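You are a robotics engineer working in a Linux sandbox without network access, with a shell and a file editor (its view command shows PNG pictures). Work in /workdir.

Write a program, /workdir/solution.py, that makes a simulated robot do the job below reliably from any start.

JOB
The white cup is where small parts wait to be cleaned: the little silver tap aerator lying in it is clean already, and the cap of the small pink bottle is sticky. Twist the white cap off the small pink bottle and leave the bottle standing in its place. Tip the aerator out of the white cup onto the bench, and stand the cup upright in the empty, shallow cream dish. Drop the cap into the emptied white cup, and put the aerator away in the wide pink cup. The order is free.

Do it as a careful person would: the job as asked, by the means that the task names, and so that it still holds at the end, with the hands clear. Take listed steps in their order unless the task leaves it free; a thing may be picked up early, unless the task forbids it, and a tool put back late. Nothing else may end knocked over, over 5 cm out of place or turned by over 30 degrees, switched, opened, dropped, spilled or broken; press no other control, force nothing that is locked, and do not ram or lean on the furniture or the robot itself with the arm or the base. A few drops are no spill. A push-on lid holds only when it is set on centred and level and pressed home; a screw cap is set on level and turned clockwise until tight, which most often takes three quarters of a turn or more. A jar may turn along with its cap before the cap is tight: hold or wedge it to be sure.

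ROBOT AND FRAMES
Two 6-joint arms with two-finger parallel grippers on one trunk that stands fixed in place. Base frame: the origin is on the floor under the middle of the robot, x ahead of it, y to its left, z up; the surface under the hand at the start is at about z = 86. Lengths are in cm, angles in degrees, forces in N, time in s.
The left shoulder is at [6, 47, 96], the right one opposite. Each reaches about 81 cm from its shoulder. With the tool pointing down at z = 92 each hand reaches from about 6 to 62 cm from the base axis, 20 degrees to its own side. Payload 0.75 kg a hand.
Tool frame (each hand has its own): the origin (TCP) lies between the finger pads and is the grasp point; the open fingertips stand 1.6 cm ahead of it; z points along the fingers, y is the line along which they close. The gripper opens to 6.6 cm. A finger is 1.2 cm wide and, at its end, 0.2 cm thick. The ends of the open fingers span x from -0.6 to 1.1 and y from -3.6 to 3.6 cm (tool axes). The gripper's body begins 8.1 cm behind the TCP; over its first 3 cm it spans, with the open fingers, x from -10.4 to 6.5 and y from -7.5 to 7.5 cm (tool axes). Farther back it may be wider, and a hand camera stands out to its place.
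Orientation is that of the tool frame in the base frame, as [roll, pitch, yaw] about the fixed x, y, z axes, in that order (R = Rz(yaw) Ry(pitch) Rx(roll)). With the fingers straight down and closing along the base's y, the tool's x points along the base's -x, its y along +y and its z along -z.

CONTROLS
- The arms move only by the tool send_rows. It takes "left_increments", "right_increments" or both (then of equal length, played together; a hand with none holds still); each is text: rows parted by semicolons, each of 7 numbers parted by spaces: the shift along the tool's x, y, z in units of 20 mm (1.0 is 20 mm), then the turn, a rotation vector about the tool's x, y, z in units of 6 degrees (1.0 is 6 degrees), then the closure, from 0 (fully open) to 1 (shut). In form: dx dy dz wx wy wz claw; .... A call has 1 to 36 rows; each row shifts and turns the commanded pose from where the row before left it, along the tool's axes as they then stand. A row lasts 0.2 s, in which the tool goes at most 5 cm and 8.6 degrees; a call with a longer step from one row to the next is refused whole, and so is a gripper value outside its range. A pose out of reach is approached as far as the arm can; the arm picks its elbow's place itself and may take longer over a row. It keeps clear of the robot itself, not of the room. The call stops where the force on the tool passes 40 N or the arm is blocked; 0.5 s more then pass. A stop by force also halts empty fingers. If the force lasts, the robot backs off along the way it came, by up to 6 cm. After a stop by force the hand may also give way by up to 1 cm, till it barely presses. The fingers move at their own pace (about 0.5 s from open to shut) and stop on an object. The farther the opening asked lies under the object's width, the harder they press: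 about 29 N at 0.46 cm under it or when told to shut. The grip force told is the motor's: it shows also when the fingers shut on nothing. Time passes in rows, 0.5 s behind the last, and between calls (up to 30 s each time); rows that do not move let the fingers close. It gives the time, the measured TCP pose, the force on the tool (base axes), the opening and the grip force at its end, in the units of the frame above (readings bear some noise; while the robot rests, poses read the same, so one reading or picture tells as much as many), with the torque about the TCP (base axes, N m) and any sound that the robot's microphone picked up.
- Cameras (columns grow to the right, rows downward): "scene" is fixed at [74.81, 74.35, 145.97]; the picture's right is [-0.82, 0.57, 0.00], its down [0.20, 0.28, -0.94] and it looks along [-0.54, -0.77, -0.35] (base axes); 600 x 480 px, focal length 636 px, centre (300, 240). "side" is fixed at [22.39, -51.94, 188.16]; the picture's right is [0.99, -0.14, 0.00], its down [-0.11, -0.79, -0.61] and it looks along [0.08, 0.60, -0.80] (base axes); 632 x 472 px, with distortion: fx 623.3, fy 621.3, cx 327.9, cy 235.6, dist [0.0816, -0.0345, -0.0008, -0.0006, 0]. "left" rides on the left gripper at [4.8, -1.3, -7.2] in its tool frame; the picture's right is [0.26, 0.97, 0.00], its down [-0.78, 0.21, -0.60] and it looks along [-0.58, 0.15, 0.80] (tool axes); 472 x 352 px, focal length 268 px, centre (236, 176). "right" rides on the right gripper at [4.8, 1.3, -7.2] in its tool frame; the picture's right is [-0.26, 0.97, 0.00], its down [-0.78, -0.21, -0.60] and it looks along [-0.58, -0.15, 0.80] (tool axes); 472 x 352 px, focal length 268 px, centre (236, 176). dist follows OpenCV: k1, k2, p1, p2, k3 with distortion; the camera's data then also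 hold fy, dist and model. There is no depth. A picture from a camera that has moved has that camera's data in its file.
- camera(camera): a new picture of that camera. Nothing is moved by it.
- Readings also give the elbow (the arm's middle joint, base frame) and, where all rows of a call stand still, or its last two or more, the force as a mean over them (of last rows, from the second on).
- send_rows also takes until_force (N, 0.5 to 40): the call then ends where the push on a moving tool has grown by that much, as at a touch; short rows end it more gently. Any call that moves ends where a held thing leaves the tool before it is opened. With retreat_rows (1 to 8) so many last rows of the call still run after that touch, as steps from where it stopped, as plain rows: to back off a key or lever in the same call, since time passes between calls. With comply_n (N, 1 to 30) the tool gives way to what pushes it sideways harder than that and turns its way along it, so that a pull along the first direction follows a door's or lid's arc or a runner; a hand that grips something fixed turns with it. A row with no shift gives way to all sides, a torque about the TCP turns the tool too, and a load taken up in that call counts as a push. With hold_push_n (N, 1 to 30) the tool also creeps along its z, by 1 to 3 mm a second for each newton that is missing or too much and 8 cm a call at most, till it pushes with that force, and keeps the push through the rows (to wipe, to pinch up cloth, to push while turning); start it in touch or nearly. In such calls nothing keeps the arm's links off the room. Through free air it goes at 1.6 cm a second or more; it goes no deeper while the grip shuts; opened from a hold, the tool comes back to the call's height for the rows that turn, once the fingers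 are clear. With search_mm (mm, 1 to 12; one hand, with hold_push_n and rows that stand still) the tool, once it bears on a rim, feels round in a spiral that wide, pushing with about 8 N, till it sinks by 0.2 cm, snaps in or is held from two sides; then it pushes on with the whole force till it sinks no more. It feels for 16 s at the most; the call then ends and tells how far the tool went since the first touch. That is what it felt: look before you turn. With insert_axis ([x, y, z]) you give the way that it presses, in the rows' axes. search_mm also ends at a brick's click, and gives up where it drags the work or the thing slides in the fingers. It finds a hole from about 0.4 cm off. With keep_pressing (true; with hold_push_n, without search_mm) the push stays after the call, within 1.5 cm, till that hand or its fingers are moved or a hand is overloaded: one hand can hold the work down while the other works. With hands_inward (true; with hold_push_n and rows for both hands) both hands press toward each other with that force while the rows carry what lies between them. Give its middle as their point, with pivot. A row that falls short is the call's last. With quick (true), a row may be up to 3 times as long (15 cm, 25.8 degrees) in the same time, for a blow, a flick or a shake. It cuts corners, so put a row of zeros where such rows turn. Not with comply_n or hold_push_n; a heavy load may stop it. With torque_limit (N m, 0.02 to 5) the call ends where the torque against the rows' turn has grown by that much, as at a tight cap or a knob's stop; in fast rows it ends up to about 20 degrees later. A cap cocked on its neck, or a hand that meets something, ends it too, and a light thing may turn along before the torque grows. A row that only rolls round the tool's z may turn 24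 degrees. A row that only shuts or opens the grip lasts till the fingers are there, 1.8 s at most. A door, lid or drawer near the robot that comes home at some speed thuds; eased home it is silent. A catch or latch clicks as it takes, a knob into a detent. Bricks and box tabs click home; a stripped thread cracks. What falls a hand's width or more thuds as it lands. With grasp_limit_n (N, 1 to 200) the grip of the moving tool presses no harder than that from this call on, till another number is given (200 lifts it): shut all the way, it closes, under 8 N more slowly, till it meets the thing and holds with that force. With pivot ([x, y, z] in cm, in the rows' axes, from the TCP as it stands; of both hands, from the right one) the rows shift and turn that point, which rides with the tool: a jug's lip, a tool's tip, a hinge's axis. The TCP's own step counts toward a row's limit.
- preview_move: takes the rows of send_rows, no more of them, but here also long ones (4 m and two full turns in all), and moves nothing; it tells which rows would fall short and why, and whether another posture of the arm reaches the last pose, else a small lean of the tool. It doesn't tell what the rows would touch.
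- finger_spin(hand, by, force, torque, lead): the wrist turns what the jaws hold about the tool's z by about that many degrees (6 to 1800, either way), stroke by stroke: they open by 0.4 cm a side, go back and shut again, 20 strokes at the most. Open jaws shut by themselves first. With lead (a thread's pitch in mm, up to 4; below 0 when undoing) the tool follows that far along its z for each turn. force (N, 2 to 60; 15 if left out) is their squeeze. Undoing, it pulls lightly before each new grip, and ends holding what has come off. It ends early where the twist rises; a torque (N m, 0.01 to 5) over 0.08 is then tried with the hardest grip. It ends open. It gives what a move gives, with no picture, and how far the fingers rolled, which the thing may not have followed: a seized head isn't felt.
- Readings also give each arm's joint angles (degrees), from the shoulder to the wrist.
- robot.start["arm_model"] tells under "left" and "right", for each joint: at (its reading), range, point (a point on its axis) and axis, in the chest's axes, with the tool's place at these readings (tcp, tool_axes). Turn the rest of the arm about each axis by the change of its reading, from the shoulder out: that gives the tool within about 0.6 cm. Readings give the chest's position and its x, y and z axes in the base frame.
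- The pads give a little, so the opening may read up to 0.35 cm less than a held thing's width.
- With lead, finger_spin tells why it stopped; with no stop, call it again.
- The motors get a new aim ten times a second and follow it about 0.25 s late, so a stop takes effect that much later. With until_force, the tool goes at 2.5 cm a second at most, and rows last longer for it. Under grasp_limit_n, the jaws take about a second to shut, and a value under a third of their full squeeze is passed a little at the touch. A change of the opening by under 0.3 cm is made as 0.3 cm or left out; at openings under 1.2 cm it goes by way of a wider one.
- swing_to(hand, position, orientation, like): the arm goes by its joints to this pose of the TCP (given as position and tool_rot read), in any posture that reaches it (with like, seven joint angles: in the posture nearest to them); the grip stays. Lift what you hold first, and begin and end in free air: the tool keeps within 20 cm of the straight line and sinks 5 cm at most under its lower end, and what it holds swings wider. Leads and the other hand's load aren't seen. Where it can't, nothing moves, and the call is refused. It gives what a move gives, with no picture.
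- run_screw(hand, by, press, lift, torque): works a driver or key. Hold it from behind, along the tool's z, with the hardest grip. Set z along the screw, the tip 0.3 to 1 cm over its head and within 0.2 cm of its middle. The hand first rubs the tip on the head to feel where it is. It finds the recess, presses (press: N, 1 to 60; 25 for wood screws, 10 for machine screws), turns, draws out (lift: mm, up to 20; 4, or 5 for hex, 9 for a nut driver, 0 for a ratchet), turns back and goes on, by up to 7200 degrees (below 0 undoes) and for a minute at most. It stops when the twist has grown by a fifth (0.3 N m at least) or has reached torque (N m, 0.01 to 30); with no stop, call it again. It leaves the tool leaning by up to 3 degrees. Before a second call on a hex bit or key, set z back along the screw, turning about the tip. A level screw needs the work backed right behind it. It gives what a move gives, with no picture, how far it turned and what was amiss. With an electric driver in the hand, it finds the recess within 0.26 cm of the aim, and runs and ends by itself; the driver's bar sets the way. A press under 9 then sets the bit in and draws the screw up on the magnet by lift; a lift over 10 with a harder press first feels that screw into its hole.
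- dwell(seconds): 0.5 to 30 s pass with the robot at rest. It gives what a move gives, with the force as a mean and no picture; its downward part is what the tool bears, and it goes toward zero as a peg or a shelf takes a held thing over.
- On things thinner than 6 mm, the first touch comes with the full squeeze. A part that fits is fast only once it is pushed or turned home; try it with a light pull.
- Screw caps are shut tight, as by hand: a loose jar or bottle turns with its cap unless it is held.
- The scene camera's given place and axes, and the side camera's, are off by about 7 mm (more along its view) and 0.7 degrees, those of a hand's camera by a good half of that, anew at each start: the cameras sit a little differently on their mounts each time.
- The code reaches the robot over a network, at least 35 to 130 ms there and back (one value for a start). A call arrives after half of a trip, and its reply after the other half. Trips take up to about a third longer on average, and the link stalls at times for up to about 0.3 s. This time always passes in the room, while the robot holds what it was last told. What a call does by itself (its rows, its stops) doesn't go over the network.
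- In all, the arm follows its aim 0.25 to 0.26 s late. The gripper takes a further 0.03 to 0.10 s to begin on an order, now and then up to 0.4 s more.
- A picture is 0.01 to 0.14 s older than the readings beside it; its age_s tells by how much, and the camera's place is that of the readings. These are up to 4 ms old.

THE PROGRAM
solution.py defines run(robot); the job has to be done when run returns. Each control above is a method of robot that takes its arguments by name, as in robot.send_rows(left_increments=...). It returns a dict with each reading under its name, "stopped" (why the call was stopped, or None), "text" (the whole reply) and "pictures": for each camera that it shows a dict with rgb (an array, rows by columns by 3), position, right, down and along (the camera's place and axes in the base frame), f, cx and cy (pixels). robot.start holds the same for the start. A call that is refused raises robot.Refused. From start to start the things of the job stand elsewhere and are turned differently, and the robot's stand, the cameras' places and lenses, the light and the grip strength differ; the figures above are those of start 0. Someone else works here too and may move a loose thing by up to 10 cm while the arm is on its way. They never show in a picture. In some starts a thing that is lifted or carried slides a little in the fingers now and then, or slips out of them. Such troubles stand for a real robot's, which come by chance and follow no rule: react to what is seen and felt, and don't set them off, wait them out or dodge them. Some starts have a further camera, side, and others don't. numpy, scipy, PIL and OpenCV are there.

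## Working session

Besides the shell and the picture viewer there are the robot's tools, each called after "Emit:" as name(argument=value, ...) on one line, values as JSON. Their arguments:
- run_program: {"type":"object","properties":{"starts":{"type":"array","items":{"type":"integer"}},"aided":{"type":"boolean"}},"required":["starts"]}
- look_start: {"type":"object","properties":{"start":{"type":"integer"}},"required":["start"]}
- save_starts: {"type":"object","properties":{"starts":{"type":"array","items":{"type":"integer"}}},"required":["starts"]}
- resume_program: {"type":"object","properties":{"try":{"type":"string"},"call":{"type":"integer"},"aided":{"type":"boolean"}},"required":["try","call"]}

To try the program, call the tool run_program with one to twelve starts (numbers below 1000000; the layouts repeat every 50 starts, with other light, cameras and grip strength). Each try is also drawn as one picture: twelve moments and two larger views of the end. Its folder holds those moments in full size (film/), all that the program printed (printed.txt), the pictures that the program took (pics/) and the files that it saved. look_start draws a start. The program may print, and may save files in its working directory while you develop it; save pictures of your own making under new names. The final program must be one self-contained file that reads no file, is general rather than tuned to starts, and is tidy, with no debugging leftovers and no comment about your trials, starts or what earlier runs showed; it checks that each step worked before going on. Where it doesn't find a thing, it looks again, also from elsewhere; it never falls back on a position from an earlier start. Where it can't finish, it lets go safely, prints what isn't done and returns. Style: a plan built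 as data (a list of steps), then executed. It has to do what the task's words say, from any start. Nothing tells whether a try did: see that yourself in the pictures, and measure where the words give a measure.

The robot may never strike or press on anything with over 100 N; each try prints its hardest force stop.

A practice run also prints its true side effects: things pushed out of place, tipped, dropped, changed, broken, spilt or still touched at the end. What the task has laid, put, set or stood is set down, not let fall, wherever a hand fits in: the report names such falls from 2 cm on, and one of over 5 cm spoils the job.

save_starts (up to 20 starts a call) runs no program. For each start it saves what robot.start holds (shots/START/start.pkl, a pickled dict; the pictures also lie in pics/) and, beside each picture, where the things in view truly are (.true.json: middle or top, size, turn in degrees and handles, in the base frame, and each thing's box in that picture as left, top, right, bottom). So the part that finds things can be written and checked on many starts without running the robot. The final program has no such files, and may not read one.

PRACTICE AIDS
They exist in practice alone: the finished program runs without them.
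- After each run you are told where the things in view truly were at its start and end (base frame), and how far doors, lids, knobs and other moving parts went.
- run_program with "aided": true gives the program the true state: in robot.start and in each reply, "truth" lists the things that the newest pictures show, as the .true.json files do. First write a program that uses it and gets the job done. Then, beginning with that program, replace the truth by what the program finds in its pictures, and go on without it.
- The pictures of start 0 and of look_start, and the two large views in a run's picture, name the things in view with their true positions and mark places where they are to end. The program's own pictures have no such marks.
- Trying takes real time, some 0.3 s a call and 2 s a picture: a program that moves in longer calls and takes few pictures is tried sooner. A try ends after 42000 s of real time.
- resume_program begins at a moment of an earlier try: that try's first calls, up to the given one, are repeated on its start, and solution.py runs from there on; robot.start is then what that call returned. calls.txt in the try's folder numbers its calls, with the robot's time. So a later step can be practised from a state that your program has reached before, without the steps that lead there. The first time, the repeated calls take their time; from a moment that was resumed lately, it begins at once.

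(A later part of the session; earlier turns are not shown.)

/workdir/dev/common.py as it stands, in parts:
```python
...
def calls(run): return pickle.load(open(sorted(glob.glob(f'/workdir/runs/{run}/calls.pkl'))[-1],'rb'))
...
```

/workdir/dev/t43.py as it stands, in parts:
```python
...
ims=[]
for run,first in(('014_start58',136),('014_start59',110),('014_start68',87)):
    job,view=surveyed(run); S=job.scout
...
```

```bash
cd /workdir/dev; cat > t45.py <<'EOF'
import sys; from common import *
np.set_printoptions(precision=2,suppress=True,linewidth=200)
run,a,b=sys.argv[1],int(sys.argv[2]),int(sys.argv[3])
st,cs=calls(run)
for k in range(a,b+1):
    n,kw,r=cs[k-1]
    T={t['name'][-3:]:(t['centre'],t['yaw']) for t in r.get('truth',[]) if 'bottle' in t['name']}
    if 'left_position' not in r: print(k,n,T); continue
    print(k,n[:5],[x[0] for x in kw if 'incr' in x],'L',np.array(r['left_position']),r['left_finger_gap'],r['left_grasp_force'],'Fz %.0f'%r['left_ft_force'][2],'R',np.array(r['right_position']),r['right_finger_gap'],'Fz %.0f'%r['right_ft_force'][2],'q6',r['right_joint angles'][6],T)
EOF
python3 t45.py 015_start59 276 312; grep -h 'loose' /workdir/runs/01[1-5]_start*/out.txt | cut -c1-150 | head -90
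```

```text
276 send_ ['l'] L [40.23 -7.9  91.44] 6.59 0.1 Fz 0 R [ 35.47 -20.6  107.07] 6.59 Fz 2 q6 101.6 {'tle': ([40.0, -10.0, 90.0], -90.0), 'cap': ([40.0, -10.0, 93.7], -90.0)}
277 send_ ['l'] L [40.27 -7.92 91.5 ] 2.74 22.8 Fz -0 R [ 35.47 -20.6  107.07] 6.59 Fz 0 q6 101.6 {'tle': ([39.9, -10.1, 90.1], -90.0), 'cap': ([39.9, -10.2, 93.7], -90.0)}
278 send_ ['l'] L [40.31 -7.89 91.43] 2.74 22.7 Fz 9 R [ 35.47 -20.6  107.06] 6.59 Fz 1 q6 101.6 {'tle': ([40.0, -10.1, 90.0], -90.0), 'cap': ([39.9, -10.1, 93.7], -90.0)}
279 send_ ['l'] L [40.32 -7.91 91.45] 2.74 22.9 Fz 1 R [ 35.47 -20.6  107.06] 6.59 Fz 1 q6 101.6 {'tle': ([40.0, -10.1, 90.0], -90.0), 'cap': ([40.0, -10.2, 93.7], -90.0)}
280 send_ ['r'] L [40.34 -7.92 91.44] 2.74 23.0 Fz 2 R [ 40.04 -10.39  98.42] 6.59 Fz -7 q6 137.6 {'tle': ([40.0, -10.2, 90.0], -90.0), 'cap': ([40.0, -10.2, 93.7], -90.0)}
281 swing [] L [40.34 -7.92 91.44] 2.74 23.2 Fz 2 R [ 40.08 -10.32  98.4 ] 6.59 Fz 1 q6 137.6 {'tle': ([40.0, -10.2, 90.0], -90.0), 'cap': ([40.0, -10.2, 93.7], -90.0)}
282 send_ ['r'] L [40.34 -7.92 91.44] 2.74 22.7 Fz 2 R [ 40.05 -10.35  98.4 ] 6.59 Fz -2 q6 137.6 {'tle': ([40.0, -10.2, 90.0], -90.0), 'cap': ([40.0, -10.2, 93.7], -90.0)}
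283 dwell [] L [40.35 -7.92 91.44] 2.74 23.2 Fz 1 R [ 40.05 -10.34  98.42] 6.59 Fz -4 q6 137.6 {'tle': ([40.0, -10.2, 90.0], -90.0), 'cap': ([40.0, -10.2, 93.7], -90.0)}
284 camera {'tle': ([40.0, -10.2, 90.0], -90.0), 'cap': ([40.0, -10.2, 93.7], -90.0)}
285 camera {'tle': ([40.0, -10.2, 90.0], -90.0), 'cap': ([40.0, -10.2, 93.7], -90.0)}
286 camera {'tle': ([40.0, -10.2, 90.0], -90.0), 'cap': ([40.0, -10.2, 93.7], -90.0)}
287 send_ ['r'] L [40.35 -7.92 91.44] 2.74 23.2 Fz 2 R [ 40.   -10.36  98.46] 3.63 Fz -5 q6 137.6 {'tle': ([40.0, -10.1, 90.0], -90.0), 'cap': ([40.0, -10.2, 93.7], -90.0)}
288 send_ ['r'] L [40.35 -7.92 91.44] 2.74 22.9 Fz 1 R [ 39.88 -10.51  95.01] 3.33 Fz 6 q6 137.5 {'tle': ([40.0, -10.1, 90.0], -90.0), 'cap': ([40.0, -10.2, 93.7], -90.0)}
289 send_ ['r'] L [40.35 -7.92 91.44] 2.74 22.2 Fz 2 R [ 39.88 -10.52  94.97] 3.33 Fz 6 q6 137.5 {'tle': ([40.0, -10.1, 90.0], -90.0), 'cap': ([40.0, -10.2, 93.7], -90.0)}
290 send_ ['r'] L [40.36 -7.92 91.44] 2.74 23.1 Fz 2 R [ 39.88 -10.53  94.9 ] 3.33 Fz 2 q6 137.5 {'tle': ([40.0, -10.1, 90.0], -90.0), 'cap': ([40.0, -10.2, 93.7], -90.0)}
291 send_ ['r'] L [40.3  -7.97 91.42] 2.74 23.0 Fz 2 R [ 39.96 -10.6   94.87] 2.05 Fz 0 q6 137.4 {'tle': ([40.0, -10.2, 90.0], -90.0), 'cap': ([39.9, -10.2, 93.7], -90.0)}
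292 send_ ['r'] L [40.39 -7.93 91.43] 2.74 22.8 Fz 2 R [ 40.46 -10.16  94.98] 2.05 Fz 1 q6 47.9 {'tle': ([40.0, -10.1, 90.0], -90.0), 'cap': ([40.0, -10.1, 93.8], -1.0)}
293 send_ ['r'] L [40.39 -7.93 91.43] 2.74 22.9 Fz 2 R [ 40.46 -10.16  94.98] 2.05 Fz 1 q6 47.8 {'tle': ([40.0, -10.1, 90.0], -90.0), 'cap': ([40.0, -10.1, 93.8], -1.0)}
294 send_ ['r'] L [40.39 -7.93 91.46] 2.74 22.8 Fz 0 R [ 40.46 -10.15  94.97] 3.15 Fz 0 q6 47.8 {'tle': ([40.1, -10.1, 90.0], -90.0), 'cap': ([40.0, -10.2, 93.8], -1.0)}
295 send_ ['r'] L [40.4  -7.93 91.44] 2.74 23.8 Fz 2 R [ 40.1  -10.55  94.85] 3.15 Fz 1 q6 137.3 {'tle': ([40.1, -10.1, 90.0], -90.0), 'cap': ([40.1, -10.2, 93.8], -1.0)}
296 send_ ['r'] L [40.4  -7.93 91.44] 2.74 23.5 Fz 2 R [ 40.05 -10.6   94.87] 3.15 Fz -6 q6 137.3 {'tle': ([40.1, -10.1, 90.0], -90.0), 'cap': ([40.1, -10.2, 93.8], -1.0)}
297 send_ ['r'] L [40.4  -7.93 91.44] 2.74 23.3 Fz 1 R [ 39.99 -10.52  94.99] 3.15 Fz -9 q6 137.5 {'tle': ([40.1, -10.1, 90.0], -90.0), 'cap': ([40.1, -10.2, 93.8], -1.0)}
298 dwell [] L [40.4  -7.93 91.44] 2.74 22.8 Fz 1 R [ 40.   -10.5   95.03] 3.15 Fz -8 q6 137.5 {'tle': ([40.1, -10.1, 90.0], -90.0), 'cap': ([40.1, -10.2, 93.8], -1.0)}
299 send_ ['r'] L [40.41 -7.93 91.44] 2.74 23.6 Fz 2 R [ 40.02 -10.55  94.85] 3.15 Fz 4 q6 137.6 {'tle': ([40.1, -10.1, 90.0], -90.0), 'cap': ([40.1, -10.2, 93.8], -1.0)}
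300 send_ ['r'] L [40.37 -7.96 91.44] 2.74 22.4 Fz 2 R [ 40.06 -10.58  94.84] 2.05 Fz 3 q6 137.6 {'tle': ([40.0, -10.2, 90.0], -90.0), 'cap': ([40.0, -10.2, 93.8], -1.0)}
301 send_ ['r'] L [40.32 -7.99 91.43] 2.74 22.7 Fz 1 R [ 40.39 -10.22  94.95] 2.05 Fz 3 q6 47.8 {'tle': ([40.0, -10.2, 90.0], -90.0), 'cap': ([40.0, -10.2, 93.9], 89.0)}
302 send_ ['r'] L [40.32 -8.03 91.69] 2.75 22.5 Fz 3 R [ 40.35 -10.31  95.88] 2.05 Fz -16 q6 47.8 {'tle': ([40.0, -10.3, 90.9], -91.0), 'cap': ([39.9, -10.3, 94.8], 89.0)}
303 dwell [] L [40.33 -8.04 91.74] 2.75 23.2 Fz 3 R [ 40.36 -10.31  95.93] 2.05 Fz -14 q6 47.8 {'tle': ([40.0, -10.3, 91.0], -91.0), 'cap': ([39.9, -10.3, 94.9], 89.0)}
304 send_ ['r'] L [40.35 -8.21 93.18] 2.79 23.2 Fz 9 R [ 40.27 -10.43  98.81] 2.05 Fz -21 q6 47.8 {'tle': ([40.0, -10.4, 93.8], -91.0), 'cap': ([39.8, -10.4, 97.7], 89.0)}
305 send_ ['l'] L [40.37 -8.15 93.32] 2.79 23.0 Fz 1 R [ 40.3  -10.38  98.94] 2.05 Fz -16 q6 47.8 {'tle': ([40.0, -10.4, 94.0], -91.0), 'cap': ([39.9, -10.3, 97.9], 89.0)}
306 send_ ['l'] L [40.33 -7.99 92.88] 6.59 0.1 Fz -1 R [ 40.34 -10.33  99.21] 2.05 Fz -9 q6 47.8 {'tle': ([40.0, -10.3, 94.2], -91.0), 'cap': ([39.9, -10.3, 98.1], 89.0)}
307 send_ ['l'] L [36.65 -5.06 93.79] 6.59 0.1 Fz -8 R [ 40.36 -10.31  99.31] 2.05 Fz -6 q6 47.8 {'tle': ([40.1, -10.3, 94.4], -91.0), 'cap': ([39.9, -10.3, 98.2], 89.0)}
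308 send_ ['l'] L [36.63 -5.02 93.78] 6.59 0.0 Fz -7 R [ 40.36 -10.31  99.35] 2.05 Fz -6 q6 47.8 {'tle': ([40.1, -10.3, 94.4], -91.0), 'cap': ([39.9, -10.3, 98.3], 89.0)}
309 dwell [] L [36.62 -5.01 93.79] 6.59 0.0 Fz -7 R [ 40.36 -10.3   99.43] 2.05 Fz -6 q6 47.8 {'tle': ([40.1, -10.3, 94.4], -91.0), 'cap': ([39.9, -10.2, 98.3], 89.0)}
310 camera {'tle': ([40.1, -10.3, 94.5], -91.0), 'cap': ([39.9, -10.2, 98.3], 89.0)}
311 camera {'tle': ([40.1, -10.3, 94.5], -91.0), 'cap': ([39.9, -10.2, 98.3], 89.0)}
312 camera {'tle': ([40.1, -10.3, 94.5], -91.0), 'cap': ([39.9, -10.2, 98.3], 89.0)}
[239]   loose False 1.99 cap [35.0, -0.1, 93.8] yaw 0.0 tilt 0 @239 bottle [35.0, -0.1, 90.0] yaw -90.0 tilt 1 @239
[248]   loose False 1.93 cap [34.9, -0.1, 93.9] yaw 88.0 tilt 1 @248 bottle [35.0, -0.1, 90.0] yaw -89.0 tilt 1 @248
[259]   loose False 1.93 cap [34.9, -0.1, 94.0] yaw 177.0 tilt 1 @259 bottle [34.9, -0.2, 90.0] yaw -89.0 tilt 1 @259
[269]   loose True 1.93 cap [35.0, 0.0, 95.1] yaw -93.0 tilt 0 @269 bottle [35.0, -0.1, 90.0] yaw -89.0 tilt 1 @269
[259]   loose False 2.08 cap [35.1, -0.1, 93.8] yaw -2.0 tilt 0 @259 bottle [35.1, -0.1, 90.0] yaw -90.0 tilt 0 @259
[267]   loose False 2.08 cap [35.2, 0.0, 93.9] yaw 88.0 tilt 1 @267 bottle [35.2, -0.1, 90.0] yaw -90.0 tilt 0 @267
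[280]   loose False 2.08 cap [35.1, -0.1, 94.0] yaw 178.0 tilt 0 @280 bottle [35.1, -0.1, 90.0] yaw -90.0 tilt 0 @280
[291]   loose False 2.08 cap [35.1, 0.0, 94.2] yaw -92.0 tilt 1 @291 bottle [35.1, -0.1, 90.0] yaw -90.0 tilt 0 @291
[304]   loose True 2.08 cap [35.3, 0.1, 95.2] yaw -2.0 tilt 1 @304 bottle [35.2, 0.0, 90.0] yaw -90.0 tilt 1 @304
[249]   loose False 2.08 cap [34.9, -0.2, 93.8] yaw 0.0 tilt 1 @249 bottle [34.9, -0.2, 90.0] yaw -90.0 tilt 1 @249
[262]   loose False 2.05 cap [34.7, -0.3, 94.0] yaw 89.0 tilt 1 @262 bottle [34.8, -0.3, 90.1] yaw -90.0 tilt 1 @262
[271]   loose False 2.05 cap [34.8, -0.2, 94.0] yaw 179.0 tilt 1 @271 bottle [34.8, -0.3, 90.1] yaw -90.0 tilt 1 @271
[280]   loose True 2.05 cap [35.1, -0.1, 96.9] yaw -88.0 tilt 2 @280 bottle [34.8, -0.3, 90.3] yaw -90.0 tilt 1 @280
[232]   loose False 2.02 cap [39.9, -0.1, 93.8] yaw -40.0 tilt 1 @232 bottle [39.9, -0.2, 90.1] yaw -90.0 tilt 1 @232
[245]   loose False 2.04 cap [40.0, -0.1, 93.8] yaw 10.0 tilt 1 @245 bottle [39.9, -0.2, 90.0] yaw -90.0 tilt 1 @245
[255]   loose False 2.04 cap [39.9, -0.2, 94.0] yaw 60.0 tilt 1 @255 bottle [39.9, -0.2, 90.1] yaw -90.0 tilt 1 @255
[268]   loose False 2.06 cap [40.1, -0.1, 94.0] yaw 110.0 tilt 1 @268 bottle [40.0, -0.1, 90.0] yaw -90.0 tilt 1 @268
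[279]   loose False 2.04 cap [40.2, 0.0, 94.0] yaw 159.0 tilt 1 @279 bottle [40.1, 0.0, 90.0] yaw -90.0 tilt 1 @279
[288]   loose False 2.04 cap [40.0, -0.1, 94.1] yaw -151.0 tilt 1 @288 bottle [40.0, -0.1, 90.0] yaw -90.0 tilt 1 @288
[298]   loose False 2.02 cap [39.9, -0.1, 94.8] yaw -100.0 tilt 1 @298 bottle [39.9, -0.1, 90.0] yaw -90.0 tilt 0 @298
[310]   loose False 1.99 cap [40.0, -0.1, 94.2] yaw -95.0 tilt 1 @310 bottle [40.0, -0.1, 90.1] yaw -90.0 tilt 1 @310
[319]   loose False 1.99 cap [40.0, -0.1, 94.5] yaw -47.0 tilt 2 @319 bottle [40.0, -0.1, 90.0] yaw -90.0 tilt 1 @319
[327]   loose False 1.99 cap [40.1, -0.1, 94.0] yaw -46.0 tilt 1 @327 bottle [40.0, -0.1, 90.0] yaw -90.0 tilt 1 @327
[339]   loose True 1.94 cap [39.9, -0.1, 95.4] yaw 2.0 tilt 1 @339 bottle [40.0, -0.1, 90.0] yaw -90.0 tilt 0 @339
[241]   loose False 2.02 cap [39.9, -10.0, 94.0] yaw -2.0 tilt 0 @241 bottle [39.9, -10.0, 90.2] yaw -92.0 tilt 0 @241
[250]   loose False 1.93 cap [40.0, -10.0, 94.2] yaw 88.0 tilt 1 @250 bottle [40.0, -10.0, 90.3] yaw -92.0 tilt 1 @250
[258]   loose False 1.99 cap [39.9, -10.0, 94.2] yaw 178.0 tilt 1 @258 bottle [40.0, -10.0, 90.2] yaw -92.0 tilt 1 @258
[268]   loose True 1.99 cap [40.1, -9.8, 95.1] yaw -92.0 tilt 1 @268 bottle [40.1, -9.9, 90.0] yaw -92.0 tilt 0 @268
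[247]   loose False 2.07 cap [40.0, -5.1, 93.8] yaw 0.0 tilt 1 @247 bottle [40.0, -5.1, 90.0] yaw -90.0 tilt 0 @247
[256]   loose False 2.07 cap [40.0, -5.1, 93.9] yaw 90.0 tilt 1 @256 bottle [40.0, -5.1, 90.0] yaw -90.0 tilt 1 @256
[266]   loose False 2.07 cap [40.0, -5.1, 94.0] yaw 179.0 tilt 0 @266 bottle [40.0, -5.1, 90.0] yaw -90.0 tilt 0 @266
[276]   loose True 2.07 cap [40.0, -5.0, 95.0] yaw -91.0 tilt 1 @276 bottle [40.0, -5.1, 90.0] yaw -90.0 tilt 0 @276
[281]   loose False 1.99 cap [39.9, -10.5, 94.7] yaw 91.0 tilt 1 @281 bottle [40.0, -10.5, 90.8] yaw -88.0 tilt 1 @281
[292]   loose False 1.93 cap [39.7, -10.6, 94.4] yaw -180.0 tilt 1 @292 bottle [39.8, -10.6, 90.4] yaw -88.0 tilt 1 @292
[305]   loose True 1.99 cap [39.9, -10.3, 95.5] yaw -90.0 tilt 1 @305 bottle [39.9, -10.3, 90.0] yaw -88.0 tilt 1 @305
[296]   loose False 2.07 cap [35.1, -5.2, 94.6] yaw 89.0 tilt 0 @296 bottle [35.2, -5.3, 90.8] yaw -91.0 tilt 1 @296
[305]   loose False 2.07 cap [34.9, -5.4, 94.8] yaw 178.0 tilt 2 @305 bottle [35.0, -5.4, 90.8] yaw -92.0 tilt 2 @305
[314]   loose True 2.07 cap [34.9, -5.1, 95.5] yaw -94.0 tilt 2 @314 bottle [35.0, -5.2, 90.0] yaw -92.0 tilt 2 @314
[295]   loose False 2.07 cap [34.9, -5.3, 94.8] yaw 89.0 tilt 1 @295 bottle [35.0, -5.4, 90.9] yaw -90.0 tilt 1 @295
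[304]   loose False 2.07 cap [34.9, -5.3, 94.6] yaw 179.0 tilt 1 @304 bottle [34.9, -5.4, 90.6] yaw -90.0 tilt 1 @304
[313]   loose True 2.07 cap [34.7, -5.3, 95.0] yaw -91.0 tilt 0 @313 bottle [34.8, -5.3, 90.0] yaw -90.0 tilt 0 @313
[293]   loose False 2.06 cap [39.9, -5.2, 94.0] yaw 90.0 tilt 0 @293 bottle [39.9, -5.2, 90.2] yaw -90.0 tilt 0 @293
[304]   loose False 2.06 cap [39.9, -5.2, 94.2] yaw 179.0 tilt 1 @304 bottle [39.9, -5.2, 90.2] yaw -90.0 tilt 1 @304
[313]   loose True 2.06 cap [40.0, -5.2, 95.2] yaw -91.0 tilt 1 @313 bottle [40.0, -5.1, 90.0] yaw -90.0 tilt 0 @313
[411]   loose False 2.08 cap [39.9, -10.4, 94.5] yaw 88.0 tilt 1 @411 bottle [39.9, -10.5, 90.6] yaw -91.0 tilt 1 @411
[428]   loose False 2.08 cap [39.9, -10.4, 94.8] yaw 178.0 tilt 0 @428 bottle [39.9, -10.4, 90.8] yaw -91.0 tilt 1 @428
[441]   loose True 2.05 cap [39.8, -10.4, 95.4] yaw -93.0 tilt 0 @441 bottle [39.8, -10.3, 90.0] yaw -92.0 tilt 0 @441
[307]   loose False 2.07 cap [34.7, -10.7, 94.5] yaw 88.0 tilt 1 @307 bottle [34.7, -10.8, 90.6] yaw -91.0 tilt 1 @307
[316]   loose False 2.07 cap [34.6, -10.7, 94.4] yaw 178.0 tilt 1 @316 bottle [34.6, -10.8, 90.4] yaw -91.0 tilt 1 @316
[329]   loose True 2.07 cap [34.7, -10.6, 95.5] yaw -93.0 tilt 0 @329 bottle [34.7, -10.6, 90.0] yaw -91.0 tilt 0 @329
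[345]   loose False 2.01 cap [34.9, -5.2, 94.6] yaw 90.0 tilt 1 @345 bottle [34.9, -5.3, 90.7] yaw -90.0 tilt 1 @345
[356]   loose True 2.01 cap [34.8, -5.2, 95.2] yaw -180.0 tilt 0 @356 bottle [34.8, -5.2, 90.0] yaw -90.0 tilt 0 @356
[307]   loose False 2.07 cap [40.0, -5.3, 94.0] yaw 89.0 tilt 1 @307 bottle [40.0, -5.3, 90.1] yaw -90.0 tilt 0 @307
[324]   loose False 2.07 cap [40.0, -5.4, 94.3] yaw 178.0 tilt 1 @324 bottle [40.0, -5.4, 90.3] yaw -90.0 tilt 0 @324
[345]   loose True 2.07 cap [40.1, -5.1, 95.4] yaw -92.0 tilt 0 @345 bottle [40.1, -5.2, 90.0] yaw -90.0 tilt 0 @345
[339]   loose False 2.03 cap [39.7, -0.2, 94.5] yaw 96.0 tilt 1 @339 bottle [39.8, -0.3, 90.6] yaw -93.0 tilt 1 @339
[352]   loose False 2.06 cap [39.7, -0.2, 94.6] yaw 145.0 tilt 2 @352 bottle [39.8, -0.3, 90.6] yaw -93.0 tilt 2 @352
[365]   loose True 2.06 cap [39.8, 0.0, 95.4] yaw -166.0 tilt 1 @365 bottle [39.9, 0.0, 90.0] yaw -93.0 tilt 1 @365
[345]   loose True 2.06 cap [35.0, -0.4, 95.3] yaw -92.0 tilt 0 @345 bottle [34.9, -0.4, 90.0] yaw -91.0 tilt 0 @345
[284]   loose False 2.07 cap [39.9, -10.1, 94.6] yaw 89.0 tilt 1 @284 bottle [39.9, -10.2, 90.7] yaw -90.0 tilt 1 @284
[293]   loose False 2.07 cap [39.8, -10.2, 94.5] yaw 179.0 tilt 1 @293 bottle [39.8, -10.2, 90.5] yaw -91.0 tilt 1 @293
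[302]   loose True 2.07 cap [39.9, -10.1, 95.2] yaw -91.0 tilt 0 @302 bottle [39.9, -10.1, 90.0] yaw -90.0 tilt 0 @302
[290]   loose False 1.92 cap [39.7, -10.4, 94.8] yaw 89.0 tilt 1 @290 bottle [39.7, -10.5, 90.9] yaw -90.0 tilt 1 @290
[299]   loose False 1.92 cap [39.6, -10.4, 94.7] yaw 177.0 tilt 1 @299 bottle [39.7, -10.5, 90.7] yaw -91.0 tilt 1 @299
[316]   loose True 1.92 cap [39.7, -10.4, 95.7] yaw -93.0 tilt 1 @316 bottle [39.7, -10.3, 90.3] yaw -90.0 tilt 1 @316
[571]   loose False 1.95 cap [35.0, -0.4, 94.5] yaw 110.0 tilt 1 @571 bottle [35.0, -0.5, 90.6] yaw -90.0 tilt 2 @571
[580]   loose False 2.03 cap [35.0, -0.4, 94.6] yaw 160.0 tilt 1 @580 bottle [35.0, -0.4, 90.6] yaw -90.0 tilt 1 @580
[589]   loose True 2.03 cap [35.0, 0.0, 95.6] yaw -151.0 tilt 1 @589 bottle [35.0, -0.2, 90.0] yaw -89.0 tilt 1 @589
[361]   loose False 2.0 cap [40.0, -5.1, 94.5] yaw 111.0 tilt 1 @361 bottle [40.0, -5.2, 90.6] yaw -90.0 tilt 1 @361
[380]   loose True 2.05 cap [40.2, -5.0, 95.6] yaw -180.0 tilt 1 @380 bottle [40.0, -5.0, 90.0] yaw -90.0 tilt 0 @380
[1104]   loose False 2.08 cap [40.0, -10.3, 94.7] yaw 89.0 tilt 1 @1104 bottle [40.0, -10.3, 90.8] yaw -90.0 tilt 1 @1104
[1113]   loose False 2.08 cap [39.8, -10.3, 94.7] yaw 179.0 tilt 1 @1113 bottle [39.9, -10.3, 90.7] yaw -90.0 tilt 1 @1113
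[1122]   loose True 2.08 cap [39.8, -10.2, 95.2] yaw -91.0 tilt 1 @1122 bottle [39.9, -10.1, 90.0] yaw -90.0 tilt 0 @1122
[1203]   loose False 2.07 cap [39.6, -10.4, 94.4] yaw 87.0 tilt 1 @1203 bottle [39.6, -10.4, 90.5] yaw -91.0 tilt 1 @1203
[1214]   loose False 2.07 cap [39.7, -10.3, 94.9] yaw 177.0 tilt 1 @1214 bottle [39.7, -10.4, 90.9] yaw -91.0 tilt 1 @1214
[1225]   loose True 2.07 cap [39.6, -10.3, 95.2] yaw -94.0 tilt 1 @1225 bottle [39.6, -10.3, 90.0] yaw -92.0 tilt 1 @1225
[306]   loose False 2.08 cap [34.8, -5.3, 94.5] yaw 89.0 tilt 1 @306 bottle [34.8, -5.4, 90.6] yaw -91.0 tilt 1 @306
[319]   loose False 2.08 cap [34.7, -5.4, 94.6] yaw 178.0 tilt 1 @319 bottle [34.8, -5.4, 90.6] yaw -92.0 tilt 1 @319
[328]   loose True 2.08 cap [34.7, -5.2, 95.0] yaw -92.0 tilt 0 @328 bottle [34.8, -5.2, 90.0] yaw -92.0 tilt 0 @328
[595]   loose False 2.02 cap [39.9, -0.3, 94.2] yaw 82.0 tilt 0 @595 bottle [39.9, -0.3, 90.3] yaw -91.0 tilt 0 @595
[604]   loose False 2.0 cap [39.9, -0.4, 94.3] yaw 116.0 tilt 0 @604 bottle [39.9, -0.4, 90.4] yaw -91.0 tilt 0 @604
[615]   loose False 2.05 cap [39.8, -0.4, 94.4] yaw 151.0 tilt 1 @615 bottle [39.9, -0.4, 90.5] yaw -91.0 tilt 1 @615
[624]   loose True 2.06 cap [39.9, -0.3, 94.6] yaw -175.0 tilt 0 @624 bottle [39.9, -0.2, 90.0] yaw -91.0 tilt 0 @624
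[447]   loose False 2.07 cap [34.9, -0.6, 94.5] yaw 85.0 tilt 1 @447 bottle [35.0, -0.7, 90.6] yaw -89.0 tilt 1 @447
[456]   loose False 2.07 cap [35.0, -0.6, 94.8] yaw 120.0 tilt 1 @456 bottle [35.0, -0.7, 90.9] yaw -89.0 tilt 1 @456
[475]   loose False 2.03 cap [34.9, -0.6, 94.3] yaw 154.0 tilt 1 @475 bottle [34.9, -0.7, 90.4] yaw -89.0 tilt 1 @475
[484]   loose True 2.03 cap [35.0, -0.3, 94.9] yaw -171.0 tilt 1 @484 bottle [35.0, -0.3, 90.0] yaw -87.0 tilt 1 @484
[320]   loose False 2.02 cap [39.9, -5.4, 94.5] yaw 118.0 tilt 1 @320 bottle [39.9, -5.4, 90.6] yaw -90.0 tilt 1 @320
[329]   loose True 2.02 cap [39.9, -5.2, 94.9] yaw -173.0 tilt 1 @329 bottle [39.9, -5.3, 90.1] yaw -90.0 tilt 1 @329
[383]   loose False 2.08 cap [39.7, -10.3, 94.2] yaw 89.0 tilt 0 @383 bottle [39.7, -10.4, 90.3] yaw -91.0 tilt 0 @383
```

```bash
cd /workdir/dev; cat > t46.py <<'EOF'
import sys,re; from common import *
for d in sorted(glob.glob('/workdir/runs/01[1-5]_start*')):
    run=os.path.basename(d)
    if run in('014_start58','014_start59','014_start68'): continue
    txt=open(d+'/out.txt').read()
    L=[(int(m.group(1)),m.group(2),float(m.group(3)),float(m.group(4))) for m in re.finditer(r'\[(\d+)\]\s+loose (\w+) \S+ cap \[\S+ \S+ (\S+)\].*bottle \[\S+ \S+ (\S+)\]',txt)]
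    if not L: continue
    st,cs=calls(run); z=lambda k,a:cs[k-1][2][a+'_position'][2]
    o=[]
    for n,f,cz,bz in L:
        o.append('%s r%.2f l%.2f b%.1f'%(f[0],z(n,'right')-z(n-2,'right'),z(n,'left')-z(n-2,'left'),bz-90))
    n=L[-1][0]
    m=re.search(r'\[(\d+)\]\s+locate bottle (\d) views \S* ?\[.*?\] \[(\S+) *\]',txt[txt.index('loose True'):])
    print(run[2:].replace('_start','/'),'%.0fN'%cs[n-1][2]['left_grasp_force'],' | '.join(o[-4:]),'|| then r%.1f l%.2f'%(z(n+1,'right')-z(n,'right'),z(n+1,'left')-z(n,'left')),m and m.groups()[1:])
EOF
python3 t46.py
```

```text
1/0 29N F r0.11 l0.03 b0.0 | F r0.12 l0.00 b0.0 | F r0.10 l0.03 b0.0 | T r1.07 l0.00 b0.0 || then r2.9 l0.00 ('3', '0.82')
1/2 25N F r0.08 l-0.01 b0.0 | F r0.12 l0.01 b0.0 | F r0.18 l-0.01 b0.0 | T r1.22 l0.00 b0.0 || then r3.0 l0.00 ('3', '0.84')
1/5 26N F r0.13 l0.02 b0.0 | F r0.15 l0.05 b0.1 | F r0.13 l0.05 b0.1 | T r1.20 l-0.03 b0.3 || then r3.0 l-0.01 ('3', '0.77')
1/54 29N F r0.25 l0.04 b0.1 | F r0.51 l0.00 b0.0 | F r0.04 l0.02 b0.0 | T r1.06 l-0.01 b0.0 || then r3.1 l0.00 ('3', '0.78')
1/56 21N F r0.24 l0.16 b0.2 | F r0.32 l0.20 b0.3 | F r0.23 l0.10 b0.2 | T r1.12 l0.01 b0.0 || then r2.7 l0.00 ('3', '0.87')
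1/7 26N F r0.12 l0.02 b0.0 | F r0.09 l0.00 b0.0 | F r0.04 l-0.04 b0.0 | T r0.98 l0.01 b0.0 || then r3.0 l0.00 ('3', '0.87')
2/10 29N F r0.85 l0.81 b0.8 | F r0.36 l0.38 b0.4 | T r1.45 l0.00 b0.0 || then r2.8 l0.00 ('3', '0.81')
2/11 26N F r0.77 l0.39 b0.8 | F r0.79 l0.77 b0.8 | T r1.45 l0.00 b0.0 || then r2.5 l0.00 ('3', '0.66')
2/12 29N F r0.89 l0.84 b0.9 | F r0.64 l0.61 b0.6 | T r0.99 l0.00 b0.0 || then r3.5 l0.00 ('3', '0.85')
2/13 26N F r0.14 l0.14 b0.2 | F r0.20 l0.21 b0.2 | T r1.09 l0.00 b0.0 || then r3.1 l0.00 ('3', '0.86')
2/14 26N F r0.64 l0.61 b0.6 | F r0.85 l0.85 b0.8 | T r1.23 l0.00 b0.0 || then r3.0 l0.00 ('3', '0.84')
2/15 26N F r0.59 l0.59 b0.6 | F r0.42 l0.43 b0.4 | T r1.52 l-0.01 b0.0 || then r2.8 l-0.01 ('3', '0.93')
2/16 21N F r0.72 l0.70 b0.7 | T r1.22 l0.00 b0.0 || then r2.6 l0.00 ('3', '0.84')
2/17 23N F r0.12 l0.10 b0.1 | F r0.26 l0.25 b0.3 | T r1.20 l0.00 b0.0 || then r2.9 l0.00 ('3', '0.73')
2/18 25N F r0.52 l0.57 b0.6 | F r0.57 l0.57 b0.6 | T r1.35 l0.01 b0.0 || then r3.0 l0.00 ('2', '0.77')
2/19 25N T r1.29 l0.00 b0.0 || then r2.9 l0.00 ('3', '0.93')
2/8 26N F r0.69 l0.69 b0.7 | F r0.47 l0.50 b0.5 | T r1.14 l-0.01 b0.0 || then r2.7 l0.00 ('3', '0.87')
2/9 25N F r0.86 l0.85 b0.9 | F r0.63 l0.64 b0.7 | T r1.22 l0.00 b0.3 || then r3.0 l-0.01 ('3', '0.81')
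4/50 26N F r0.60 l0.59 b0.6 | F r0.62 l0.61 b0.6 | T r1.47 l0.00 b0.0 || then r2.7 l0.00 ('2', '0.81')
4/53 26N F r0.61 l0.55 b0.6 | T r1.40 l0.00 b0.0 || then r2.8 l0.00 ('2', '0.81')
4/61 26N F r0.61 l0.58 b0.6 | F r0.60 l0.60 b0.6 | T r0.99 l-0.01 b0.0 || then r2.8 l0.00 ('3', '0.9')
5/50 26N F r0.64 l0.60 b0.6 | F r0.89 l0.87 b0.9 | F r0.37 l0.34 b0.4 | T r0.94 l0.00 b0.0 || then r3.4 l0.00 ('2', '0.82')
5/53 26N F r0.54 l0.56 b0.6 | T r0.76 l0.00 b0.1 || then r3.3 l-0.01 ('2', '0.81')
5/58 22N F r0.31 l0.32 b0.3 | F r0.66 l0.66 b0.7 | T r1.06 l0.00 b0.0 || then r3.0 l0.00 ('3', '0.79')
5/59 23N T r0.98 l0.31 b1.0 || then r2.9 l1.44 ('3', '0.35')
5/61 25N F r0.88 l0.88 b0.9 | F r0.70 l0.70 b0.7 | T r0.95 l0.00 b0.0 || then r2.8 l0.00 ('3', '0.91')
5/68 25N F r0.64 l0.65 b0.7 | F r0.37 l0.35 b0.4 | T r1.30 l0.00 b0.0 || then r2.9 l0.00 ('1', '0.7')
```

```bash
cd /workdir/dev; sed -n '/FAULT/,/stands_in_dish/p' /workdir/runs/015_start58/out.txt | cut -c1-170; cat t34.py | head -20; python3 - <<'EOF'
from common import *
st,cs=calls('015_start58'); last=None
for k,(n,kw,r) in enumerate(cs):
    for t in r.get('truth',[]):
        if t['name']=='trinket dish' and t['centre']!=last: last=t['centre']; print(k+1,n,t['centre'],t['yaw'],r.get('clock'),r.get('right_position'))
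EOF
echo; sed -n '/FAULT/,/^\[127/p' /workdir/runs/015_start68/out.txt | grep -v 'locate [dpb]' | cut -c1-200; echo;  awk '/== pick_up/{f=1} f' /workdir/runs/015_start50/out.txt | grep -v 'locate [dpbw]' | head -60| cut -c1-170
```

```text
[94] FAULT: dropping white cup at [ 47.85 -31.77  93.01]
[95] !! send_rows injected drop None None | clock: 185.1 left_position: [29.79, 47.11, 115.86] left_tool_rot: [-179.8, -0.3, 179.8] left_ft_force: [1.5, -0.6, 1.3] left_m
[95] TROUBLE the right arm was stopped: injected drop
[95] == recover 
[107]   locate white cup 3 views [ 40.98 -31.68  86.  ] [0.37] err [-0.92 -0.88  0.7 ] tilt 87 @107
[107]   locate white cup 3 views [ 43.59 -27.9   88.62] [1.2] err [-0.06 -0.13  0.  ] tilt 87 @107
[115]   locate aerator 4 views [ 39.98 -38.01  86.  ] [1.01] err [ 0.18 -0.31  0.  ] tilt 180 @115
[115] -- is_tipped_out [] True
[115] == stand_cup 
[115] == take_cup 
[115]  plan right: take the white cup room 3.0 q [ 16.   6. 119.  19.  44. 123.] at [ 41.3 -32.   89. ]
[123]   locate dish 3 views [ 53.26 -23.08  86.  ] [0.84] err [ 0.16 -0.18  0.  ] tilt 0 @123
[123]   locate pink cup 3 views [44.94  0.01 86.  ] [1.25] err [0.14 0.01 0.  ] tilt 0 @123
[123]   locate bottle 3 views [ 39.98 -10.07  86.  ] [1.05] err [-0.02 -0.07  0.2 ] tilt 0 @123
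[123]   locate white cup 3 views [ 39.58 -28.3   86.  ] [0.33] err [-2.32  2.5   0.7 ] tilt 87 @123
[123]   glance white cup False
[135]   locate white cup 4 views [ 41.48 -28.32  86.  ] [0.32] err [-0.42  2.48  0.7 ] tilt 87 @135
[135]   locate white cup 4 views [ 43.7  -27.84  88.62] [1.3] err [ 0.05 -0.07  0.  ] tilt 87 @135
[138]  grasp 5.51 12.5 miss [ 0.07  0.02 -0.1 ]
[139]  plan right: stand the white cup in the dish room 1.6 q [ 36.  22. 118.  44. -34. -29.] at [ 53. -23.  91.]
[145]   locate dish 3 views [ 53.32 -22.86  86.  ] [0.88] err [0.22 0.04 0.  ] tilt 0 @145
[145]   locate pink cup 3 views [44.97  0.04 86.  ] [1.01] err [0.17 0.04 0.  ] tilt 0 @145
[145]   locate bottle 3 views [ 39.94 -10.07  86.  ] [1.04] err [-0.06 -0.07  0.2 ] tilt 0 @145
[145]   glance dish False
[157]   locate dish 3 views [ 50.62 -18.15  86.  ] [0.79] err [0.12 0.45 0.  ] tilt 0 @157
[157]  plan right: stand the white cup in the dish room 1.9 q [ 14.  31. 100. -92. -57.  53.] at [ 50.6 -18.2  91. ]
[163]   locate dish 3 views [ 50.66 -18.57  86.  ] [0.88] err [0.16 0.03 0.  ] tilt 0 @163
[163]   locate pink cup 3 views [44.97 -0.07 86.  ] [1.05] err [ 0.17 -0.07  0.  ] tilt 0 @163
[163]   locate bottle 3 views [ 40.05 -10.09  86.  ] [1.07] err [ 0.05 -0.09  0.2 ] tilt 0 @163
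[163]   glance dish False
[172]   locate dish 3 views [ 50.66 -18.55  86.  ] [0.81] err [0.16 0.05 0.  ] tilt 0 @172
[181]  let go white cup at [ 50.77 -18.58  89.43] w 5.07
[187]   locate white cup 3 views [ 51.4  -16.86  86.4 ] [1.22] err [ 0.2  -0.06  0.  ] tilt 0 @187
[192]   locate dish 4 views [ 50.62 -18.71  86.  ] [0.81] err [ 0.12 -0.11  0.  ] tilt 0 @192
[192] -- stands_in_dish [] True
# jumps of things while no hand is near
from common import *
import sys
for d in sorted(glob.glob('/workdir/runs/%s_start*'%sys.argv[1])):
    st,cs=calls(os.path.basename(d)); last={t['name']:(np.array(t['centre']),0) for t in st['truth'] if 'centre' in t}; out=[]
    for k,(n,kw,r) in enumerate(cs,1):
        if 'left_position' not in r: continue
        for t in r['truth']:
            c=np.array(t['centre'])
            if t['name'] in last:
                c0,k0=last[t['name']]
                near=min(np.linalg.norm(np.array(cs[j][2][a+'_position'])-p) for j in range(max(k0-1,0),k) if 'left_position' in cs[j][2] for a in ('left','right') for p in (c,c0))
                if np.linalg.norm(c-c0)>0.25 and (near>6 or t['name'] in('mixing cup','trinket dish')): out.append('%s %d>%d %s>%s near %.0f'%(t['name'][:12],k0,k,c0,c,near))
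            last[t['name']]=c,k
    print(os.path.basename(d),'side' in st['pictures'],out)
1 swing_to [53.1, -22.9, 86.8] -168.0 1.8 [30.05, -46.97, 115.81]
147 send_rows [50.5, -18.6, 86.8] -169.0 268.0 [53.15, -22.7, 94.09]

[83] FAULT: dropping white cup at [ 48.   -18.73  88.72]
[84] !! send_rows injected drop None None | clock: 162.6 left_position: [29.99, 46.96, 115.74] left_tool_rot: [179.9, -0.6, 179.9] left_ft_force: [6.3, -0.6, 3.2] left_mean force: [7.04, -0.54, 3.16] 
[84] TROUBLE the right arm was stopped: injected drop
[84] == recover 
[95]   locate white cup 2 views [ 60.93 -21.55  86.  ] [0.46] err [18.53 -7.35  0.8 ] tilt 87 @95
[95]   locate white cup 2 views [ 46.27 -13.32  88.62] [1.45] err [0.45 0.16 0.1 ] tilt 87 @95
[95] -- is_tipped_out [] False
[95] == tip_out 
[95] == take_cup 
[95]  plan right: take the white cup room 3.0 q [  48.   21.   97.  -16.   48. -133.] at [ 41.7 -14.3  89. ]
[103]   locate white cup 3 views [ 42.85 -11.65  86.  ] [0.34] err [0.45 2.55 0.8 ] tilt 87 @103
[103]   glance white cup False
[114]   locate white cup 3 views [ 43.15 -12.18  86.  ] [0.27] err [0.75 2.02 0.8 ] tilt 87 @114
[114]   locate white cup 3 views [ 46.25 -13.73  88.62] [1.33] err [ 0.43 -0.25  0.1 ] tilt 87 @114
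[117]  grasp 5.46 11.5 miss [ 0.06  0.06 -0.07]
[118] == tipping 
[118] == tipping 
[118] == tipping 
[118] == tipping 
[118]  plan right: tip the white cup room 1.6 q [  21.   30.   96. -117.  -62.  -97.] at [ 44.8 -15.4  90.3]
[122] !! send_rows stopped in row 3 (right hand): the force on the tool passed its limit at 56 N (the readings are from after the stop); the commanded pose is now the measured one None None | clock: 2
[122] TROUBLE the right arm was stopped: stopped in row 3 (right hand): the force on the tool passed its limit at 56 N (the readings are from after the stop); the commanded pose is now the measured on
[122] == recover 
[123] -- is_tipped_out [] False
[123] == tip_out 
[123] == tipping 
[123] == tipping 
[123] == tipping 
[123] == tipping 
[123]  plan right: tip the white cup room 1.6 q [  18.   28.   98. -118.  -64.  -99.] at [ 44.8 -17.9  90.3]
[124] !! send_rows stopped in row 13 (right hand): the force on the tool passed its limit at 46 N (the readings are from after the stop); the commanded pose is now the measured one None None | clock: 
[124] TROUBLE the right arm was stopped: stopped in row 13 (right hand): the force on the tool passed its limit at 46 N (the readings are from after the stop); the commanded pose is now the measured o
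[124] == recover 
[125] -- is_tipped_out [] False
[125] == tip_out 
[125] == tipping 
[125] == tipping 
[125] == tipping 
[125] == tipping 
[125]  plan right: tip the white cup room 1.6 q [  15.   27.  100. -119.  -66. -101.] at [ 44.8 -20.4  90.3]
[126] !! send_rows stopped in row 12 (right hand): the force on the tool passed its limit at 45 N (the readings are from after the stop); the commanded pose is now the measured one None None | clock: 
[126] TROUBLE the right arm was stopped: stopped in row 12 (right hand): the force on the tool passed its limit at 45 N (the readings are from after the stop); the commanded pose is now the measured o
[126] == recover 
[127] -- is_tipped_out [] False

[175] == pick_up right aerator
[175]  plan right: pick up the aerator room 1.9 q [  27.   11.  111.    3.   59. -148.] at [ 38.4 -29.7  88. ]
[186]   locate aerator 3 views [ 38.78 -29.36  87.18] [0.9] err [ 0.37 -0.27  0.08] tilt 90 @186
[186]   glance aerator False
[197]   locate aerator 3 views [ 38.83 -29.45  87.18] [0.81] err [ 0.42 -0.36  0.08] tilt 90 @197
[197]  plan right: pick up the aerator room 1.9 q [  28.   13.  109.    3.   59. -102.] at [ 39.  -28.7  88. ]
[203]   locate aerator 3 views [ 38.67 -29.25  87.18] [0.87] err [ 0.27 -0.15  0.08] tilt 90 @203
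[203]   glance aerator False
[210]   locate aerator 3 views [ 39.18 -28.81  86.  ] [0.74] err [ 0.28 -0.21 -0.4 ] tilt 90 @210
[210]  plan right: pick up the aerator room 1.9 q [ 27.  13. 109.   3.  59. 143.] at [ 39.  -29.2  88. ]
[216]   locate aerator 3 views [ 39.15 -28.85  86.  ] [0.8] err [ 0.25 -0.25 -0.4 ] tilt 90 @216
[216]   glance aerator False
[226]   locate aerator 3 views [ 38.59 -29.18  87.18] [0.9] err [ 0.18 -0.09  0.08] tilt 90 @226
[226]  plan right: pick up the aerator room 1.9 q [  28.   13.  109.    3.   59. -101.] at [ 38.8 -28.4  88. ]
[232]   locate aerator 3 views [ 38.76 -29.28  87.18] [0.9] err [ 0.21 -0.07  0.08] tilt 90 @232
[232]   glance aerator False
[244]   locate aerator 3 views [ 39.18 -28.78  86.  ] [0.77] err [ 0.28 -0.18 -0.4 ] tilt 90 @244
[244] TROUBLE the aerator keeps moving
[244] == recover 
[259]   look_into pink cup 0.027
[265]   look_into pink cup 0.030
[265] -- lies_in ['aerator'] False
[267]   locate aerator 1 views [ 38.7  -29.71  87.18] [0.89] err [ 0.15 -0.51  0.08] tilt 90 @267
[267] == pick_up right aerator
[267]  plan right: pick up the aerator room 1.9 q [  28.   12.  110.    3.   59. -117.] at [ 38.7 -28.9  88. ]
[275]   locate aerator 2 views [ 38.73 -29.14  87.18] [0.92] err [ 0.32 -0.04  0.08] tilt 90 @275
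[275]   glance aerator False
[282]   locate aerator 3 views [ 38.62 -29.35  87.18] [0.91] err [ 0.21 -0.26  0.08] tilt 90 @282
[287]  grasp 1.33 14.0 miss [-0.08 -0.01 -0.25]
[288] == set_down 
[288]  plan right: set down the aerator room 1.5 q [60. 32. 78.  3. 71. 35.] at [29.9 -4.2 87.8]
[296]  let go aerator at [29.49 -4.46 87.35] w 1.33
[299] == pick_up left aerator
[299]  plan left: pick up the aerator room 2.1 q [ 71.  47.  53. -13.  79. -88.] at [28.9 -4.6 88.1]
[307]   locate aerator 3 views [29.95 -4.99 87.18] [0.91] err [ 0.1  -0.08  0.08] tilt 90 @307
[307]   glance aerator False
[318]   locate aerator 3 views [30.19 -4.82 87.18] [1.] err [0.34 0.08 0.08] tilt 90 @318
[323]  grasp 1.33 14.2 miss [ 0.03  0.06 -0.25]
[324] == put_in pink cup left
[324]  plan left: reach into the pink cup room 3.3 q [  53.   22.   91.    2.   65. -124.] at [32.9 11.  89.7]
[329]   glance pink cup False
[340]  let go aerator at [33.38 10.98 88.88] w 1.33
[361]   look_into pink cup 0.098
[361] -- lies_in ['aerator'] True
[361] == uncap 
[361] == hold_bottle 
[361]  plan left: hold the bottle room 0.9 q [ 79.  39.  93.  91. -72. -47.] at [34.6  0.  91.3]
[366]   glance bottle False
[387]  grasp 2.73 26.7 miss [-0.02 -0.05 -0.11]
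[389]  plan right: turn the cap room 0.8 q [ 50.  38.  56.  23.  82. -72.] at [35.1  0.  95.1]
[414]  grasp 2.07 26.1 miss [-0.   -0.09  0.13]
[421]  grasp 2.03 25.7 miss [ 0.03 -0.04  0.06]
[428]  grasp 1.95 26.0 miss [-0.    0.02 -0.14]
[437]  grasp 1.99 26.1 miss [ 0.02 -0.07 -0.01]
[444]  grasp 2.07 26.3 miss [-0.04 -0.1   0.05]
[447]   loose False 2.07 cap [34.9, -0.6, 94.5] yaw 85.0 tilt 1 @447 bottle [35.0, -0.7, 90.6] yaw -89.0 tilt 1 @447
[453]  grasp 2.07 25.8 miss [-0.03 -0.03  0.05]
[456]   loose False 2.07 cap [35.0, -0.6, 94.8] yaw 120.0 tilt 1 @456 bottle [35.0, -0.7, 90.9] yaw -89.0 tilt 1 @456
[472]  grasp 2.03 25.8 miss [0.08 0.09 0.09]
[475]   loose False 2.03 cap [34.9, -0.6, 94.3] yaw 154.0 tilt 1 @475 bottle [34.9, -0.7, 90.4] yaw -89.0 tilt 1 @475
```

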